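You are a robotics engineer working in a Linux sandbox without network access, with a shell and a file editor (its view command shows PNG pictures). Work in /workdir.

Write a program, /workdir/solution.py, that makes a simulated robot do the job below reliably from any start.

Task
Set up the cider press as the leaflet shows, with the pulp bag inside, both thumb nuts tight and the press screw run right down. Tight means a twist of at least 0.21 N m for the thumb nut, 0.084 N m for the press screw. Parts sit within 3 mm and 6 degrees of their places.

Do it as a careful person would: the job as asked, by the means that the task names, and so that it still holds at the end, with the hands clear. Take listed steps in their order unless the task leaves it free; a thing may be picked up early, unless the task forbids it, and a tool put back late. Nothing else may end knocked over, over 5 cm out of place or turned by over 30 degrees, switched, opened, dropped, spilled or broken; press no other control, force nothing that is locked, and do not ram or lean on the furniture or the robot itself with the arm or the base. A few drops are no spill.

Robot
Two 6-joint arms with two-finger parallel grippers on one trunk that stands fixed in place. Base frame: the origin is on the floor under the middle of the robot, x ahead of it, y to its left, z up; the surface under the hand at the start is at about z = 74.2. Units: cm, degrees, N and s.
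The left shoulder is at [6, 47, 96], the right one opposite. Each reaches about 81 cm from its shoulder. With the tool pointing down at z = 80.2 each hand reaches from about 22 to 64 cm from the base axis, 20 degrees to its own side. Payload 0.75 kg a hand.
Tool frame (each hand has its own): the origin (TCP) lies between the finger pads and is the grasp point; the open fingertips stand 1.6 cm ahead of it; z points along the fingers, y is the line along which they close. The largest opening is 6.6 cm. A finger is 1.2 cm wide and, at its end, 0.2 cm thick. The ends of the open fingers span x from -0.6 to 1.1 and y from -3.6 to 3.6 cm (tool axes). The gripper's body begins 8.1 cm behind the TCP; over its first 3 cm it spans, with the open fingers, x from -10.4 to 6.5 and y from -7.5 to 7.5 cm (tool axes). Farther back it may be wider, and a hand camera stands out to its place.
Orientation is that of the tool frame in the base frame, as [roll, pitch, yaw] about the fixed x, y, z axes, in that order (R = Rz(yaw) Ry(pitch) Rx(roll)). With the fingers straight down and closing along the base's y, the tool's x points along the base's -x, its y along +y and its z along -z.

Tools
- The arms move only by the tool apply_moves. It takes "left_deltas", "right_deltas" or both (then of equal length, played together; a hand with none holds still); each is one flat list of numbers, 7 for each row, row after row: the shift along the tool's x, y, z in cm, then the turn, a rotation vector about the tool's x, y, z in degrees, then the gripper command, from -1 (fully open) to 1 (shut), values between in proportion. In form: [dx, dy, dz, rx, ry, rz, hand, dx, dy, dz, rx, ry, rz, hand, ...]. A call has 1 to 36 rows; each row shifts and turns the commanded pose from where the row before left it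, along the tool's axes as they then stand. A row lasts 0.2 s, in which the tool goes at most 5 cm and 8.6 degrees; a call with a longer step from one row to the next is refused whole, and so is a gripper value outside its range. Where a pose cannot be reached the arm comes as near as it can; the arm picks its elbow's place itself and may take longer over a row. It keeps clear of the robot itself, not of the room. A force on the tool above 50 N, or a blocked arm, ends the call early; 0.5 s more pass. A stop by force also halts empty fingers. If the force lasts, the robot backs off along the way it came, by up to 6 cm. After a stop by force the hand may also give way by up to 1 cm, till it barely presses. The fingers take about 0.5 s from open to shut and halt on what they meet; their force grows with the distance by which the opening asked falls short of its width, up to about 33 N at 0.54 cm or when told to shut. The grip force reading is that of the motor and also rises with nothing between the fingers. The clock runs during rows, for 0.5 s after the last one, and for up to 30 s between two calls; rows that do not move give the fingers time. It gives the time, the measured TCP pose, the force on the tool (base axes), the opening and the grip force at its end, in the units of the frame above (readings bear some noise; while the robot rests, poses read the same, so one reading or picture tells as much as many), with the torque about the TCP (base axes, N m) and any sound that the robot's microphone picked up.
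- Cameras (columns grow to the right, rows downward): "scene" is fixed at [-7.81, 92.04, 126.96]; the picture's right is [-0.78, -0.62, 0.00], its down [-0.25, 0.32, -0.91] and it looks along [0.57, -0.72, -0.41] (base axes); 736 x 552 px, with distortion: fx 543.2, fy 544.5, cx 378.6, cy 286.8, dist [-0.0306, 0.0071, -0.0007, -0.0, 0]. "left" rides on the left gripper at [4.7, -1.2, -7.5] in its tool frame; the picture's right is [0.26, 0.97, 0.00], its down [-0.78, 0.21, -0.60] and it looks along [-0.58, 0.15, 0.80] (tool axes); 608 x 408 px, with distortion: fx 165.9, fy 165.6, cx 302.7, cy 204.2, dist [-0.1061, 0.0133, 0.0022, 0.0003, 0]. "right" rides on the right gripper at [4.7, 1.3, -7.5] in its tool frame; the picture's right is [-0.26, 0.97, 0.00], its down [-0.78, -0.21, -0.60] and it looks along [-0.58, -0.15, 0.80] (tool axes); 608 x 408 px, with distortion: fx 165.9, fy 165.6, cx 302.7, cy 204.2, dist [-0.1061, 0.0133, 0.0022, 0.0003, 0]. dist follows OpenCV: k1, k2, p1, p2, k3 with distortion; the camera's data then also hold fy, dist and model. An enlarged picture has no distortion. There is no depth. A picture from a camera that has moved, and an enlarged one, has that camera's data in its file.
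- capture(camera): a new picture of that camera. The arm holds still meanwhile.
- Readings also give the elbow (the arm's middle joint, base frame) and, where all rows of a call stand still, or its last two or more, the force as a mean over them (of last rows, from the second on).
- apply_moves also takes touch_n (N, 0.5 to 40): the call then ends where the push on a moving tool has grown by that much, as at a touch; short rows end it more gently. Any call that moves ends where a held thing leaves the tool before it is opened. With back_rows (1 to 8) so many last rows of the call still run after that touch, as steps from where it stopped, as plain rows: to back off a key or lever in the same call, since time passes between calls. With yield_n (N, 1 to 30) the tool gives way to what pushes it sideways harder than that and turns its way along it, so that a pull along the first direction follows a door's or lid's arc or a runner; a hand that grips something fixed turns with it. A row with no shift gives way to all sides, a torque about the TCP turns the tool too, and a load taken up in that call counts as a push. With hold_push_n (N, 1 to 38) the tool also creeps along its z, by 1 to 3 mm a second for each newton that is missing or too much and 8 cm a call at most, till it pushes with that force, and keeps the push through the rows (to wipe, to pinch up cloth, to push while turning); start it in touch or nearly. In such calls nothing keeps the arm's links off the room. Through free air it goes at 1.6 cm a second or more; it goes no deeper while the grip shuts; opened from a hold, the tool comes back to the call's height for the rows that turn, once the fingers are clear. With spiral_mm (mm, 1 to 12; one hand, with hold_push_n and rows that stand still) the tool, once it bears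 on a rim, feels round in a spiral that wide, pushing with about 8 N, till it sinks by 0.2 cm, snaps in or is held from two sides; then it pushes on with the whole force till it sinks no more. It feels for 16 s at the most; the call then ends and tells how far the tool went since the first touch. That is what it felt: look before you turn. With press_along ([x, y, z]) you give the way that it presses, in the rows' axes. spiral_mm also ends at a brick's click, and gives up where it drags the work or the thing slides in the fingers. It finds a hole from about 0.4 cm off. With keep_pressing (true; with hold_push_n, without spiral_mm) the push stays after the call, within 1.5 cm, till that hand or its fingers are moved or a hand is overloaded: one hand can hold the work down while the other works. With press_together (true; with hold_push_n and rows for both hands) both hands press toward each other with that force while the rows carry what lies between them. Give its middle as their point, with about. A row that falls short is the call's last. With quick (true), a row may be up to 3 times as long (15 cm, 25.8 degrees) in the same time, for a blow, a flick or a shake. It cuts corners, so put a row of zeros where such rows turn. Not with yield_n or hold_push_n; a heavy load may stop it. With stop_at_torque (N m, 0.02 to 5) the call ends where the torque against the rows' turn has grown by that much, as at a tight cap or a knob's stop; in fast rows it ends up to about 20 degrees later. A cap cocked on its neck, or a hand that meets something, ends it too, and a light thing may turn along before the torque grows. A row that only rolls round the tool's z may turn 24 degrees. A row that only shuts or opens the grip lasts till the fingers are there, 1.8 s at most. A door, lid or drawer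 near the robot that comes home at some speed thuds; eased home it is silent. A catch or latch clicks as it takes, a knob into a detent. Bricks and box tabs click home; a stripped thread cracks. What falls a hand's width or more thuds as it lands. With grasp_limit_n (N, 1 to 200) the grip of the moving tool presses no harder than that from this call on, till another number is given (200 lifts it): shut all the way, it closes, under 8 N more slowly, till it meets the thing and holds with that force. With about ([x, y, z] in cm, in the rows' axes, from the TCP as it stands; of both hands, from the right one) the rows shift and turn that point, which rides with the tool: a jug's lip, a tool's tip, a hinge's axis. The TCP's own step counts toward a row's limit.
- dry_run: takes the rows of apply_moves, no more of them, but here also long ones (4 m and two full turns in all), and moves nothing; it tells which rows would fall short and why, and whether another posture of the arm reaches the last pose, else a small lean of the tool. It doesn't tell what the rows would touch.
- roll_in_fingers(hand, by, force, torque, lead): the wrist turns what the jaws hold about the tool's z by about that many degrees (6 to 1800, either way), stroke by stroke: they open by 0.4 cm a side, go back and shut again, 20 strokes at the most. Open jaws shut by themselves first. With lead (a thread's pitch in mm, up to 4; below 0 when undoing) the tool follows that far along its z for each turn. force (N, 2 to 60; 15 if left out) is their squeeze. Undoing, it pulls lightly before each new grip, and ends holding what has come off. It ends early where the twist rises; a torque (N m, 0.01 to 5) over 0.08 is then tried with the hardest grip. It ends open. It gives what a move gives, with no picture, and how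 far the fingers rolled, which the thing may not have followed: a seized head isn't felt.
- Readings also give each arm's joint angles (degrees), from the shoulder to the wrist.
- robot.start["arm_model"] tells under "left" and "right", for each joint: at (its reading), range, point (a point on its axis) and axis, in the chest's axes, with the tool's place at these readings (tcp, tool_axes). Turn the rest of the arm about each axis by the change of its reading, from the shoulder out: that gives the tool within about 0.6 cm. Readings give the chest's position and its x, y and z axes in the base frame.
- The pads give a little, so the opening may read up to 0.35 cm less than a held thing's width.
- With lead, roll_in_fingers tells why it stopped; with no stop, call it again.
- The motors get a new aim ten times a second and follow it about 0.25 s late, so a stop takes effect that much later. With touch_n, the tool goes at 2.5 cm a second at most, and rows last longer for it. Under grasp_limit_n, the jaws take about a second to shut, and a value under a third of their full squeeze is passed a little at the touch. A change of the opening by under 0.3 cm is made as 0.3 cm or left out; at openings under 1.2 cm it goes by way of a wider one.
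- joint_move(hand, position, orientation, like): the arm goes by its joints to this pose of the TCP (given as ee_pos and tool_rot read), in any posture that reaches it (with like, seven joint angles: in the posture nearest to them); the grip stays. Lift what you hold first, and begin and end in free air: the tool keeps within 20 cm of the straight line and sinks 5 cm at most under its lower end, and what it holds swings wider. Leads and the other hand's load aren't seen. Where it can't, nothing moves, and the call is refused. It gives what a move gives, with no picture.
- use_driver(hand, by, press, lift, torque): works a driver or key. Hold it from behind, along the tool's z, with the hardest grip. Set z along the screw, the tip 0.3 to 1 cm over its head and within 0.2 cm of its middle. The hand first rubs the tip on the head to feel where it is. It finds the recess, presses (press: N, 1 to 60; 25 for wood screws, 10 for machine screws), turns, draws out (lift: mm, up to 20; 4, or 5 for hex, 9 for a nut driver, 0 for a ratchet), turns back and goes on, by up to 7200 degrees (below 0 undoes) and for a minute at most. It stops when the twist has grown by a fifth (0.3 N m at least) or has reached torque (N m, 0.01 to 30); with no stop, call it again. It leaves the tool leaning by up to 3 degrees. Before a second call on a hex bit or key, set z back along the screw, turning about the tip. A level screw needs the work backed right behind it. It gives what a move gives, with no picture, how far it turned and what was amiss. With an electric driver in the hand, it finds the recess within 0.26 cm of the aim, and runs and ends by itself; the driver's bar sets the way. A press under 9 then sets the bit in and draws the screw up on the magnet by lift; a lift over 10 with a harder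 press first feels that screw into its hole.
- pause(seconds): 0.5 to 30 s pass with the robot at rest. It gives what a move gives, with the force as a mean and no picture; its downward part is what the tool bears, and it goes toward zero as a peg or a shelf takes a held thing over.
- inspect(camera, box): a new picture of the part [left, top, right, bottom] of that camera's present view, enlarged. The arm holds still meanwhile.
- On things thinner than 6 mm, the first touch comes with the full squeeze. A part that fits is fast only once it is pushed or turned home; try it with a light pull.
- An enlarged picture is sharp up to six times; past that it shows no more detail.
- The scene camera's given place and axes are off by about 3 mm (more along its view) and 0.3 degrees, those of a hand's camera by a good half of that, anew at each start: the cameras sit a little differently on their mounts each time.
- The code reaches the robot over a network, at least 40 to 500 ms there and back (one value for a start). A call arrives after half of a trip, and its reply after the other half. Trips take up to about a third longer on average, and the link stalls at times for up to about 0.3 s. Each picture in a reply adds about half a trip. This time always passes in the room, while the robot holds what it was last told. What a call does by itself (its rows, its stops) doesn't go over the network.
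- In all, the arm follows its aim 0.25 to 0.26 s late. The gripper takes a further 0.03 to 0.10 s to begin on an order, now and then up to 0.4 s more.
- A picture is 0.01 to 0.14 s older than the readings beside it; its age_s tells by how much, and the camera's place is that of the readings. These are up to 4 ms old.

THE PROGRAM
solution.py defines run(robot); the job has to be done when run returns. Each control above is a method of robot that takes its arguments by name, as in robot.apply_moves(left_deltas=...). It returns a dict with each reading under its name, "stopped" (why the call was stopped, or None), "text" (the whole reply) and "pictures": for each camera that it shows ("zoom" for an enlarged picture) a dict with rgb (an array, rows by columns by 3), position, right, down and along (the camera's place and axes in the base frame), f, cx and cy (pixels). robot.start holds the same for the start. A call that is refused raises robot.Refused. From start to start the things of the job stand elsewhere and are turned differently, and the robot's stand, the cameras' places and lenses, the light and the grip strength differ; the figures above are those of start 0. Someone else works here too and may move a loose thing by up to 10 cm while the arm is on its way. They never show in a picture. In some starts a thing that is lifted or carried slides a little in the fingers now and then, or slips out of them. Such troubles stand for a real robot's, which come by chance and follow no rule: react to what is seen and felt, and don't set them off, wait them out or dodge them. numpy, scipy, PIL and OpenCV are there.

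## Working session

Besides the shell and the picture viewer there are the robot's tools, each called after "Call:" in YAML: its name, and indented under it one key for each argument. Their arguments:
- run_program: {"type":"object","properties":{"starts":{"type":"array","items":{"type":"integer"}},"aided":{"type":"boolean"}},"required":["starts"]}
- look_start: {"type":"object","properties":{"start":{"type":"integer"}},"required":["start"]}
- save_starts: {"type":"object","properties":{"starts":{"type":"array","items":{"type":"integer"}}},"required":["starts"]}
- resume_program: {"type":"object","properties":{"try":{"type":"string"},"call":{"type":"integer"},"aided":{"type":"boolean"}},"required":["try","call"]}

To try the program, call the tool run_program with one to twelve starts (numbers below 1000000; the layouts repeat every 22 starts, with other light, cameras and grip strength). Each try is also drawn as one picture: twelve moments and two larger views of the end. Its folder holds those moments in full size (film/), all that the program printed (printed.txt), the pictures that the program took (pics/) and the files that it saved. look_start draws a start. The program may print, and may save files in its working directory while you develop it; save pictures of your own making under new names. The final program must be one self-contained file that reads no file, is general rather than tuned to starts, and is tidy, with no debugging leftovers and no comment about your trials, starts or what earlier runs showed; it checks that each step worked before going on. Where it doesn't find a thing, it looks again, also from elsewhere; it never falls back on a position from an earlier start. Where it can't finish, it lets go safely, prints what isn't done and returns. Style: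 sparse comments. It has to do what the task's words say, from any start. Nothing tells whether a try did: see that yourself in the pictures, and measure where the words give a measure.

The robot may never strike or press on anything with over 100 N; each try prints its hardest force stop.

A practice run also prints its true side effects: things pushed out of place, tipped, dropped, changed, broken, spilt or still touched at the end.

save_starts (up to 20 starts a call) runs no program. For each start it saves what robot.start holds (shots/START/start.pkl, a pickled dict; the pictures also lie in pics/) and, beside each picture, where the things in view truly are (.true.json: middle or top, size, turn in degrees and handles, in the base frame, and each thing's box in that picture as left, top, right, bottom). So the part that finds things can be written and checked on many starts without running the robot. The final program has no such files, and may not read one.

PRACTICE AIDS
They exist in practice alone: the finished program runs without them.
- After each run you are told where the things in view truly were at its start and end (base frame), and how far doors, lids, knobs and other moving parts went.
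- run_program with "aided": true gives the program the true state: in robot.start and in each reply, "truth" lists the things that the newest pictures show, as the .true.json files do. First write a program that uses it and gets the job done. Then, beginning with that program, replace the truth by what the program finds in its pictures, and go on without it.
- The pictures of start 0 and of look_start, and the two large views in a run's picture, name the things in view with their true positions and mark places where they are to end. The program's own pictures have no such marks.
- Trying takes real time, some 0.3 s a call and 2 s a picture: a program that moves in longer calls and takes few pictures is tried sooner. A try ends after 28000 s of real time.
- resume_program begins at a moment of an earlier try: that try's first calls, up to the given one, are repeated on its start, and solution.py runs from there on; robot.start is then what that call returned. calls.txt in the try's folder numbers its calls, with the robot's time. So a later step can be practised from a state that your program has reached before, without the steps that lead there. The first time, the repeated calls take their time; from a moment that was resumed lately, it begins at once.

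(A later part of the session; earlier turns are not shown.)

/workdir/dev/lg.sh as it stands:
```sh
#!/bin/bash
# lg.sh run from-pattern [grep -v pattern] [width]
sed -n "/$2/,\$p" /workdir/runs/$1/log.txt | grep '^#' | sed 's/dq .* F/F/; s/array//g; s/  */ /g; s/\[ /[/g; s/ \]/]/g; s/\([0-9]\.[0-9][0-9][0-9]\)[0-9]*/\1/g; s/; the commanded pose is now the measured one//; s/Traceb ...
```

```bash
cd /workdir && cat src/h_bench.py
```

```text
# ---------------------------------------------------------------- moving, looking and handling

ON_TABLE = np.array([0.7, 0.7, 0.2, 0.4, 0.4, 4.0])
IN_HAND = np.array([0.15, 0.06, 0.15, 1.0, 1.5, 1.0])
ANYHOW = np.array([0.5, 0.5, 0.4, 7.0, 7.0, 7.0])
NUDGED = np.array([0.5, 0.5, 0.03, 0.05, 0.05, 2.0])
STRAYED = np.array([0.5, 0.5, 0.3, 3.0, 3.0, 3.0])
JOGGED = np.array([0.08, 0.08, 0.05, 0.03, 0.03, 0.4])
SEATED = np.array([0.08, 0.08, 0.08, 0.4, 0.4, 1.0])
ASKEW = np.array([0.25, 0.25, 0.3, 2.5, 2.5, 0.0])


def downward(p, tilt=0.0, way=0.0):
    return frame(rz(way) @ turn([0, 180 - tilt, 0]), p)


def about(limit, step):
    return sorted(range(-limit, limit + 1, step), key=abs)


def distances(P):
    chart = np.ones((100, 150), np.uint8)
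    chart[cells(P)] = 0
    return cv2.distanceTransform(chart, cv2.DIST_L2, 5)


def right_of(y):
    return CHART[CHART[..., 1] < y]


class Bench:
    def __init__(self, robot):
        self.belief = belief = Belief(74.2)
        self.left, self.right = Arm(robot, belief, "left"), Arm(robot, belief, "right")
        self.base = Part(belief, "base", base_solids(), 4.4, 180)
        self.rack = Part(belief, "rack", rack_solids(), 2.0, 180)
        self.staves = [Part(belief, "stave", stave_solids(), STAVE_LENGTH, 180, two_ended=True) for _ in SLOTS]
        self.hoop = Part(belief, "hoop", hoop_solids(), HOOP_HEIGHT)
        self.bag = Part(belief, "bag", bag_solids(), 9.6, heavy=True)
        self.plate = Part(belief, "plate", plate_solids(), 0.8)
        self.beam = Part(belief, "beam", beam_solids(), BEAM_HEIGHT, 180)
        self.nuts = [Part(belief, "nut", nut_solids(), NUT_HEIGHT, two_ended=True) for _ in range(2)]
        self.screw = Part(belief, "screw", screw_solids(), 1.3, 180)
        self.holder = Part(belief, "holder", holder_solids(), 3.73, 90)
        self.top, self.back, self.surveys, self.misses, self.bound, self.shunned = None, np.inf, 0, 0, {}, []

    table = property(lambda self: self.belief.table)
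    scale = property(lambda self: self.belief.scale)

    def other(self, arm):
        return self.left if arm is self.right else self.right

    def place(self, seat):
        return self.base.pose() @ self.base.sized(seat)

    def aboard(self, carrier):
        return [part for part in self.belief.known if part.parent is carrier]

    def clearance(self, arm, T, ignore=(), opening=None, sweep=(0,)):
        P, forearm = (np.concatenate([points + d for d in sweep]) for points in (at(T, arm.shape(opening)), arm.forearm(T)))
        things = [part for part in self.belief.known if part.parent is not arm] + [self.other(arm)]
        (x, y, z), P = P.T, np.r_[P, forearm[forearm[:, 2] < self.table + 26]]
        leaflet = np.maximum(self.back + 0.55 * (z - self.table) - x, 14 - y) + 1
        deck, shoulders = np.maximum(x - 18.2, z - 83.4), np.hypot(x - 6, np.abs(y) - 47) - 8
        lost = [part.distance(P, self.place(seat)) for part, seats in self.bound.items() if not part.known for seat in seats[::2]]
        return min(np.min([z - self.table + 0.55, x - 3, leaflet, deck, shoulders]), *lost,
                   *(thing.distance(P) for thing in things if thing not in ignore))

    def merit(self, arm, T, ignore=(), opening=None):
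        """0 for a pose with room to come and go, falling below -10 for one that is out of reach or touches something."""
        q = arm.joints_for(T)
        spare = arm.room(q)
        if spare < 0:
            return spare - 100
        clear = self.clearance(arm, T, ignore, opening, (0, 3 * UP, 8 * UP, -5 * T[:3, 2]))
        return 20 * min(clear - 0.5, 0) + min(clear - 2, 0) + min(spare - 20, 0) / 10 - abs(q[5]) / 150

    def way_up(self, arm, T):
        """The step, a centimetre high, by which the hand best rises from T."""
        def clear(way):
            return min(self.clearance(arm, T, sweep=[k * way for k in (3, 6, 9, 13)]), 2.5) - norm(flat(way))

        return UP if clear(UP) > 2 else max([UP, *(UP + circle(0.4, 8))], key=clear)

    def routes(self, arm, ends, like):
        """Ways up, across and down: first the direct ones, from the lowest on, then those that swerve."""
        (start, _, _), (T, _, _) = ends
        low, high = sorted((start[2, 3], T[2, 3]))
        for aside in (None, *circle(8, 6)):
            for level in (*np.arange(low, high - 3, 7), *(high + np.array([0, 4, 8, 12, 17, 23]))):
                A, B = (arm.within(moved(E, (level - E[2, 3]) * up)) if level > E[2, 3] else E for E, _, up in ends)
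                path = [arm.q] + (arm.line(A) if norm(A[:3, 3] - start[:3, 3]) > 0.5 else [])
                q = arm.joints_for(B, like)
                if aside is not None:
                    middle = (path[-1] + q) / 2
                    path += arm.arc(arm.joints_for(arm.within(moved(arm.pose(middle), aside)), middle), path[-1])
                path += arm.arc(q, path[-1])
                path += arm.line(T, start=q) if norm(B[:3, 3] - T[:3, 3]) > 0.5 else []
                if all(np.abs(a - b).max() < 30 or a[4] * b[4] < 0 for a, b in zip(path, path[1:])):
                    yield 0.01 * max(level - high, 0) + 0.3 * (aside is not None), path

    def travel(self, arm, T, like=None):
        """Goes to T by the lowest way that keeps clear of everything."""
        ends = [(E, self.clearance(arm, E), self.way_up(arm, E)) for E in (arm.pose(), T)]
        best = (-0.85, None)
        for cost, path in self.routes(arm, ends, arm.joints_for(T, like)) if ends[1][1] > 0 else ():
            rooms = [arm.room(q, wrist=-90) for q in path]
            worst = min(0, min(rooms) - min(0.4, rooms[0], rooms[-1]))
            for pose in map(arm.pose, path[1:]):
                if worst - cost <= best[0]:
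                    break
                wanted = min(3.0, *(0.8 * clear - 0.2 + norm((pose - E)[:3, 3] * [0.35, 0.35, 0.1]) for E, clear, _ in ends))
                worst = min(worst, (self.clearance(arm, pose) - wanted) / max(wanted, 0.5))
            best = max(best, (worst - cost, path), key=lambda choice: choice[0])
            if worst >= 0 and best[1] is path or cost >= 0.3 > -best[0]:
                break
        if best[1] is None:
            raise Trouble(f"no clear way for the {arm.side} arm")
        if best[0] < -0.3: log("tight way", best[0])
        if arm.follow(best[1][1:]):
            raise Trouble(f"the {arm.side} arm was stopped")

    def park(self, arm, aside=35):
        T = downward([26, aside * np.sign(arm.shoulder[1]), self.table + 34], 0, -90 * (aside < 35))
        if arm.off(T) > 3:
            self.travel(arm, T)

    def calibrate(self):
        """Finds the base and learns each arm's errors from a round of looks at it."""
        belief, base = self.belief, self.base
        self.park(self.right)
        for arm, side in ((self.left, 1), (self.right, -1)):
            self.travel(arm, downward([36, 3 + 6 * side, 106], 28, -12 * side))
            if not base.known:
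                self.find_base(arm)
            spread, views = belief.P.copy(), []
            for distance, tilt, swerve, roll in ((42, 30, 0, 0), (36, 28, 0, 25), (34, 30, 30, 65), (34, 30, -30, 10),
                                                 (32, 20, -20, -50), (32, 15, 0, -95), (34, 42, 15, -20)):
                self.travel(arm, arm.lookout(base.point(z=5), distance, tilt, swerve * side, roll * side))
                views.append((arm.picture(at(base.pose(), circle(11, 8, 4)), 12), arm.q))
                belief.best_fit(arm, views[-1][0], [base], arm.offsets, about(8 * (len(views) < 3), 4))
            belief.P, shares = spread, []
            for view, arm.q in views:
                belief.fade(arm.flex, 0.4, arm.FLEX)
                shares.append(belief.observe(arm, view, [base])[base])
            if np.median(shares) < 0.6:
                raise Trouble("the base does not show clearly")
            self.park(arm)

    def find_base(self, arm):
        for _ in range(3):
            sight = Sight(arm, arm.picture())
            score, T = sight.candidates(self.base, BENCH, 1)[0]
            if score > 0.7:
                self.base.put(None, T, [3, 3, 0.01, 0.05, 0.05, 6])
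                if self.belief.best_fit(arm, sight.view, [self.base], self.base.slot, range(0, 180, 12))[self.base] > 0.6:
                    return
            self.base.known = False
            self.travel(arm, moved(arm.pose(), [0, 14 if arm.pose()[1, 3] < 12 else -26, 0]))
        raise Trouble("the base is not to be seen")

    def survey(self):
        """Wide pictures of the whole table, each time from other places."""
        sights, jog = [], 4 * bool(self.surveys) * bearing(130 * self.surveys)
        self.surveys += 1
        for arm, side in ((self.right, -1), (self.left, 1)):
            self.park(self.other(arm))
            for x, y, tilt in ((32, 10, 8), (50, 16, 38), (52, 36, 38), (31, 40, 6)):
                self.travel(arm, arm.within(downward(jog + [x, y * side, self.table + 31], tilt)))
                sights.append(Sight(arm, arm.picture()))
        return sights

    def scout(self, point):
        """The arm that is to look at this point, with the other one out of its way."""
        arm = self.left if point[1] > -6 else self.right
        if self.other(arm).pose()[1, 3] * np.sign(arm.shoulder[1]) > -28:
            self.park(self.other(arm))
        return arm

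    def viewpoint(self, arm, part):
        middle = part.body().mean(0)
        size = np.linalg.norm(part.body() - middle, axis=1).max()
        poses = [arm.lookout(middle, 17 + 1.2 * size + back, tilt, swerve)
                 for back in (0, 6, 12) for tilt, swerve in ((12, 0), (22, 50), (22, -50))]
        seen = [np.mean(first_hit(self.belief.placed(arm)[:-2], at(T, arm.lens[:3, 3]), part.body() - at(T, arm.lens[:3, 3]))[2]
                        == self.belief.known.index(part)) for T in poses]
        merits = [self.merit(arm, T) + 4 * share - 0.1 * k for k, (T, share) in enumerate(zip(poses, seen))]
        return poses[int(np.argmax(merits))]

    def confirm(self, arm, part, T):
        """Looks closely at where the part seems to lie, and keeps it there if it does."""
        belief = self.belief
        self.lay(part, T)
        viewpoint, part.known = self.viewpoint(arm, part), False
        if self.merit(arm, viewpoint) < -8:
            return False
        self.travel(arm, viewpoint)
        x, P, part.known = belief.x.copy(), belief.P.copy(), True
        view = arm.picture(part.body(), 16)
        turns = about(90, 6) if part is self.base else about(8 * (part.period > 0), 4)
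        share = belief.best_fit(arm, view, [part], part.slot, turns)[part]
        view.T = arm.camera()
        groups = [[part], self.aboard(part) * (part is self.rack)]
        likeness = min(Sight(arm, view).likeness(arm, parts) for parts in groups if parts)
        log("confirm", part.name, part.point(), share, likeness)
        if share < 0.45 or share + 2 * min(likeness, 0.25) < 1 or self.mistaken(part):
            belief.x, belief.P, part.known = x, P, False
        return part.known

    def mistaken(self, part):
        """Whether the part has been put where another of its kind is."""
        return any(other.name == part.name and other is not part and norm((other.body() - part.body()).mean(0)) < 0.9
                   for other in self.belief.known)

    def lay(self, part, T):
        """Takes the part to lie at T on the table."""
        if part is self.screw or not part.resting(T):
            part.put(None, T, ANYHOW)
        else:
            part.put(None, T, ON_TABLE * [1, 1, 1, 1, 1, part.period > 0 or abs(T[2, 2]) < 0.9])

    def pick_out(self, part, sights):
        """Tries the likeliest places for the part in the sights."""
        found = sorted((c for sight in sights for c in sight.candidates(part, BENCH)), key=lambda c: -c[0])
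        tried = []
        for score, T in found:
            on_table = self.top[cells(T[:3, 3] + circle(np.ptp(part.points[:, 0]) / 2 + 4, 24))].mean() > 0.4
            if score > 0.6 and on_table and len(tried) < 7 and all(norm(T[:3, 3] - p) > 2.5 for p in tried):
                tried.append(T[:3, 3])
                log("candidate", part.name, score)
                if self.confirm(self.scout(T[:3, 3]), part, T):
                    return True
        return False

    def trial(self, arm, part, T, sights):
        """Fits the part to all the sights from T on; gives the shares of its edges and colours that agree."""
        belief, q, results = self.belief, arm.q, []
        self.lay(part, T)
        for sight in sights + sights[:1]:
            arm.q = sight.q
            belief.fade(arm.flex, 0.5, arm.FLEX)
            share = belief.observe(arm, sight.view, [part], 0.35)[part]
            results.append((share, sight.likeness(arm, [part, *self.aboard(part)])))
        arm.q = q
        log("trial", part.name, part.body().mean(0), part.pose()[2, :3], np.round(results, 2).T.tolist())
        return np.mean(sorted(results[1:])[-3:], 0)

    def identify(self, arm, part, sights, middle, hints=()):
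        """Puts the part at the pose near this point that agrees best with the sights, if any does."""
        belief, zone = self.belief, middle[:2] + [[-20, -20], [20, 20]]
        haze = part not in (self.base, self.rack) and Silhouettes(part, sights)
        poses = [moved(T, -self.table * UP) for T in hints]
        if haze:
            poses += haze.guesses(self.top, zone, middle[2] - self.table + 17, 0.5)
        if part not in self.staves:
            poses += [sight.candidates(part, zone, 1)[0][1] for sight in sights]
        x, P = belief.x, belief.P
        best = (-np.inf, x, P, part.parent, part.start, False)
        for k, T in enumerate(poses):
            belief.x, belief.P = x.copy(), P.copy()
            share, likeness = self.trial(arm, part, T, sights)
            fill, hinted = haze and haze.score(part.local()), k < len(hints)
            upright = part.pose()[2, 2]
            score = 2 * share + 0.5 * likeness + 0.5 * max(fill, 0) + 0.15 * hinted + 0.25 * (upright > 0.9)
            log("score", score, fill)
            plain = share > 0.8 or share > 0.45 and likeness > 0.25 and (hinted or fill >= 0)
            if plain and score > best[0] and not (part.heavy and upright < -0.3 or self.mistaken(part)):
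                best = (score, belief.x, belief.P, None, part.start, True)
        _, belief.x, belief.P, part.parent, part.start, part.known = best
        log("search", part.name, best[0], part.body().mean(0), part.pose()[2, :3])

    def search(self, part, middle, hints=(), final=False):
        """Looks from several sides for the part near this point; tells whether it is found."""
        arm, sights = self.scout(middle), []
        if not arm.load():
            arm.grip = -1.0
        for tilt, swerve in ((8, 0), (32, 75), (38, 0), (32, -75)):
            poses = [arm.lookout(middle, distance, tilt, swerve, -0.6 * swerve) for distance in (32, 38, 44)]
            T = next((T for T in poses if self.clearance(arm, T) > 3 and arm.spare(T) > 3), None)
            if T is not None:
                self.travel(arm, T)
                sights.append(Sight(arm, arm.picture(middle + circle(16, 8))))
        if sights:
            self.identify(arm, part, sights, middle, hints)
        if part.known and not final and norm(flat(part.body().mean(0) - middle)) > 9:
            part.known = False
            return self.search(part, part.body().mean(0), [part.pose()], True)
        return part.known

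    def hunt(self, part, sights):
        """Looks for the part wherever these sights of the whole table suggest; tells whether it is found."""
        if part not in self.staves and self.pick_out(part, sights):
            return True
        tried = []
        for T in Silhouettes(part, sights).guesses(self.top, BENCH, 9, 0.7) if part not in (self.base, self.rack) else ():
            middle = flat(part.body(T).mean(0)) + (self.table + 2) * UP
            if len(tried) < 3 and all(norm(middle - p) > 8 for p in tried):
                tried.append(middle)
                if self.search(part, middle):
                    return True
        return False

    def find_again(self, part, hints=()):
        """Looks for a part that is not where it was: around that place and on top of the press, then all over the table."""
        hints = [part.pose(), *hints, *map(self.place, self.bound.get(part, ()))]
        places, top = [flat(part.body().mean(0)) + (self.table + 2) * UP], self.base.point(z=POST_TOP)
        if norm(flat(places[0] - top)) < 20 and part is not self.base:
            places.insert(int(part.parent is not self.base or part.point()[2] < self.table + 10), top)
        if not (any(self.search(part, place, hints) for place in places) or self.hunt(part, self.survey())):
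            raise Trouble(f"the {part.name} is not to be found")

    def find_kit(self):
        sights = self.survey()
        self.top = np.uint8(cv2.blur(np.float32(sum(sight.table_votes(CHART + self.table * UP) for sight in sights)), (3, 3)) > 0)
        for stave, slot in zip(self.staves, SLOTS):
            stave.put(self.rack, stave.sized(slot), [0.08, 0.08, 0.05, 1.0, 1.0, 1.5])
        for part in (self.beam, self.plate, self.hoop, self.rack, self.bag, *self.nuts, self.screw, self.holder):
            if not part.known and self.hunt(part, sights):
                for sight in sights:
                    sight.cover([(p.solids, p.pose(), self.scale) for p in (part, *self.aboard(part))])
            if not part.known and part is not self.holder:
                raise Trouble(f"the {part.name} is not to be found")
        self.chart_table(self.top)
        self.park(self.right)

    def chart_table(self, light):
        """Charts the free table: light, within straight edges about the kit, and short of the leaflet behind it."""
        def edge(way, swing, farthest):
            along, span = CHART @ bearing(way + 90), kit @ bearing(way + 90)
            gain = (light - 0.6) * (along > span.min()) * (along < span.max())
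            lines = [(way + a, (kit @ bearing(way + a)).max() + d) for a in about(swing, 1) for d in range(farthest)]
            way, far = max(lines, key=lambda line: gain[CHART @ bearing(line[0]) < line[1]].sum())
            light[CHART @ bearing(way) >= far] = 0
            return way

        kit = np.concatenate([part.body() for part in self.belief.known])
        outline = cv2.convexHull(np.int32(np.transpose(cells(kit)[::-1])))
        cv2.fillConvexPoly(light, outline, 1)
        front = edge(180, 12, 9)
        for side in (-90, 90):
            edge(front + side, 0, 26)
        self.back = max(part.body()[:, 0].max() for part in (self.hoop, self.bag, self.plate)) + 2
        light[int(self.back):, 84:] = 0
        pieces = cv2.connectedComponents(cv2.morphologyEx(cv2.fillConvexPoly(light, outline, 1), cv2.MORPH_OPEN, np.ones((7, 7))))[1]
        self.top = cv2.fillConvexPoly(np.uint8(pieces == pieces[cells(self.base.point())]), outline, 1)

    def inland(self):
        """A chart of how far it is to the edge of the free table."""
        return cv2.distanceTransform(self.top, cv2.DIST_L2, 5)
```

```bash
cd /workdir && cat dev/ed.py; cat dev/off.py; cat dev/m_b.py dev/m_r.py; cat tmp/t3.py; for r in 88 89 90 92 93; do dev/lg.sh 032_start$r 'STAGE plate' 'mv ' 230 | sed '/STAGE beam/q' | grep -E 'ob .*beam.*base|lower|seated' | cut -c1-200 | head -7; echo; done
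```

```text
def sub(f,*pairs):
    f='/workdir/src/'+f+'.py' if '/' not in f else f
    s=open(f).read()
    for a,b in pairs:
        assert s.count(a)==1,(f,s.count(a),a)
        s=s.replace(a,b)
    open(f,'w').write(s)
def span(f,a,b,new):
    f='/workdir/src/'+f+'.py' if '/' not in f else f
    s=open(f).read();i=s.index(a);j=s.index(b,i+1) if b else len(s)
    open(f,'w').write(s[:i]+new+s[j:])
import sys; sys.path.insert(0,'/workdir/dev')
from dbg import *
exec(source()+open('/workdir/dev/harness.py').read())
N=int(os.getcwd().split('start')[-1].split('_')[0]) if 'start' in os.getcwd() else -1
TRIES=8
TRIES=6
def PATCH(J):
    J.misses=0; J.bound={J.screw:[J.bound[J.screw][0]@frame(rz(a)) for a in range(0,180,20)]}; J.recover()
exec(open('/workdir/dev/fake.py').read())
import traceback
_r=Arm.roll
def roll(s,to,step=23.5,**o):_r(s,to,step,**o);s.cnt=getattr(s,'cnt',0)+bool(o);return bool(o) and s.cnt%3==0
Arm.roll=roll
for n in map(int,sys.argv[1:]):
    J,F=kit(n);LOG.clear();t0=time.time()
    J.tighten=lambda t:True;_rp=F.reply;F.reply=lambda:{**_rp(),"left_wrist_force":[0,0,-60]}
    for name,(_,f,*a) in list(zip(NAMES,J.steps()))[2:]:
        Rec.stage=name
        try:f(*a)
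        except Trouble as e:print('TROUBLE',name,e,[x.name for x in traceback.extract_tb(e.__traceback__)][1:],why(e));break
        if name=='tow':cv2.imwrite(f'/workdir/tmp/c{n:02d}.png',chart(J,3,title=str(n)));print(n,'tow t %.0f cpu %.0f'%(F.t,time.time()-t0),[l[1] for l in LOG if l[0]=='grip'])
    print(n,'t %.0f cpu %.0f flips %d'%(F.t,time.time()-t0,getattr(F,'flips',0)),' '.join('%s%s%.0f%s'%(l[1][:2],l[2][0].upper(),-l[3],'*'*l[4]) for l in LOG if l[0]=='fetch'),[round(l[1],2) for l in LOG if l[0]=='tight way'],flush=True)
#771 t1446 ob 372 l f176 beam 0.98 [-0.02 -0.03 -0.05 0.21 0.36 -0.1] TE[-0.52 0.5 0.23] tilt 1/1 base 0.96 [0.04 -0.03 -0.03 -0.03 -0.03 0.18] TE[-0.44 0.63 0.] tilt 0/0
#774 t1449 ob 373 l f176 beam 0.97 [-0.01 -0.02 -0.01 0.03 0.32 0.] TE[-0.45 0.52 0.21] tilt 1/1 base 0.97 [0. 0.02 -0.01 0.06 0. 0.02] TE[-0.44 0.62 -0.] tilt 0/0
#777 t1454 lower beam 0 1.830 2.632 [0.04 0.05 -0. -0.06 -0.05 -0.] [-0.2 -0.9 -1.]
#779 t1458 seated beam 0.036 [-0.12 0.08 -0. -0.07 0.21 0.22] [1.2 1. 12.5]
#782 t1461 ob 374 l f186 beam 0.98 [0.07 -0.01 0.08 -0.01 -0.01 -0.2] TE[-0.51 0.56 0.17] tilt 0/0 base 0.96 [-0.03 -0. 0.04 0.01 -0.01 0.03] TE[-0.46 0.61 0.02] tilt 0/0

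#752 t1400 ob 345 l f176 beam 0.98 [-0. 0.12 -0.45 0.84 -0.12 -0.04] TE[-0.81 0.02 0.26] tilt 1/2 base 0.85 [0.03 0.01 -0. 0.01 -0.01 0.03] TE[-0.82 -0.02 0.1] tilt 0/0
#755 t1404 ob 346 l f179 beam 0.99 [-0.02 -0.07 -0.06 0.06 0.3 0.04] TE[-0.82 -0.09 0.28] tilt 1/0 base 0.91 [-0. 0.04 -0.06 0.05 0.03 0.25] TE[-0.8 -0.02 0.08] tilt 0/0
#759 t1409 lower beam 0 1.655 2.587 [0.04 0.08 0. -0.11 -0.15 0.21] [0.4 -0.7 -1.4]
#761 t1413 seated beam 0.056 [-0.07 0.07 -0. 0.09 0.2 0.25] [-3.5 3. 11.4]
#764 t1416 ob 347 l f187 beam 0.98 [0.07 -0.08 0.11 0.16 -0.03 -0.24] TE[-0.82 -0.12 0.25] tilt 0/0 base 0.90 [-0.02 -0.03 0.05 -0.03 -0.02 -0.02] TE[-0.82 -0.03 0.1] tilt 0/0

#661 t1159 ob 332 l f177 beam 1.00 [-0.01 -0.02 -0.23 0.41 0.59 0.06] TE[0.52 0.27 0.35] tilt 2/1 base 0.93 [-0.09 -0.03 -0.07 -0. 0.07 0.06] TE[0.48 0.31 -0.05] tilt 0/0
#664 t1162 ob 333 l f179 beam 1.00 [0.01 0. -0.03 -0.06 -0.05 -0.] TE[0.59 0.29 0.25] tilt 1/0 base 0.96 [0.04 0.02 0.02 -0.01 -0.03 -0.03] TE[0.49 0.33 -0.04] tilt 0/0
#667 t1167 lower beam 0 1.784 2.670 [-0. -0. -0. -0.33 -0.26 0.28] [1. -0.7 -1.3]
#669 t1170 seated beam 0.120 [-0.08 0.09 0. 0.15 0.29 0.04] [-1.4 0.6 9.6]
#672 t1175 ob 334 l f187 beam 0.99 [0.14 -0.08 0.08 -0.06 0.09 -0.22] TE[0.62 0.31 0.17] tilt 0/0 base 0.93 [0.02 -0.05 0.01 -0.01 0.05 0.] TE[0.53 0.29 -0.03] tilt 0/0

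#713 t1259 ob 383 l f173 beam 0.93 [-0.02 -0.01 0.02 -0.04 0.61 0.17] TE[-0.06 -0.41 -0.07] tilt 1/1 base 0.55 [0.22 0.12 -0.03 0.08 -0.14 0.1] TE[0.1 -0.3 -0.2] tilt 0/0
#716 t1262 ob 384 l f173 beam 0.95 [-0.04 0. 0.01 0.16 1.58 0.02] TE[0.01 -0.43 -0.02] tilt 1/2 base 0.62 [-0.03 0.01 -0.09 0. 0.06 0.7] TE[0.09 -0.29 -0.25] tilt 0/0
#719 t1267 lower beam 0 2.139 2.857 [-0.04 0.07 0. 0.17 0.37 -0.07] [0.6 -0.8 -0.1]
#721 t1271 seated beam 0.179 [0.1 0.11 0. -0.15 -0.43 0.39] [-2.4 1.9 14.3]
#724 t1274 ob 385 l f175 beam 0.95 [-0.11 -0.09 0.16 0.03 0.23 -0.57] TE[0.05 -0.37 -0.09] tilt 0/0 base 0.65 [-0.14 -0.04 0.07 -0.06 0.06 -0.38] TE[0.02 -0.3 -0.21] tilt 0/0

#665 t1105 ob 344 l f194 beam 0.94 [-0.05 0.01 -0.03 -0. 0.89 -0.06] TE[-1.01 -0.09 0.17] tilt 1/2 base 1.00 [-0.06 -0.05 0.01 -0.03 0.04 0.06] TE[-1.05 0.01 0.06] tilt 0/0
#668 t1108 ob 345 l f194 beam 0.96 [-0. -0. -0. -0.02 -0.05 0.02] TE[-0.95 -0.04 0.19] tilt 1/0 base 1.00 [0.01 0. -0.01 -0. -0.01 0.02] TE[-1.05 0.01 0.05] tilt 0/0
#672 t1114 lower beam 0 1.979 2.750 [-0.01 0.12 -0. -0.23 -0.03 0.05] [1.4 0.6 -1.9]
#674 t1118 seated beam -0.000 [-0.03 0.12 -0. -0.12 -0.05 0.14] [-1. 1.1 1.3]
#677 t1120 ob 346 l f206 beam 0.98 [0.04 -0.07 0.1 0.38 0.14 -0.02] TE[-1.02 -0.02 0.3] tilt 0/0 base 0.97 [0.01 0.02 0.01 0.06 0.01 -0.28] TE[-1.03 0. 0.07] tilt 0/0
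```

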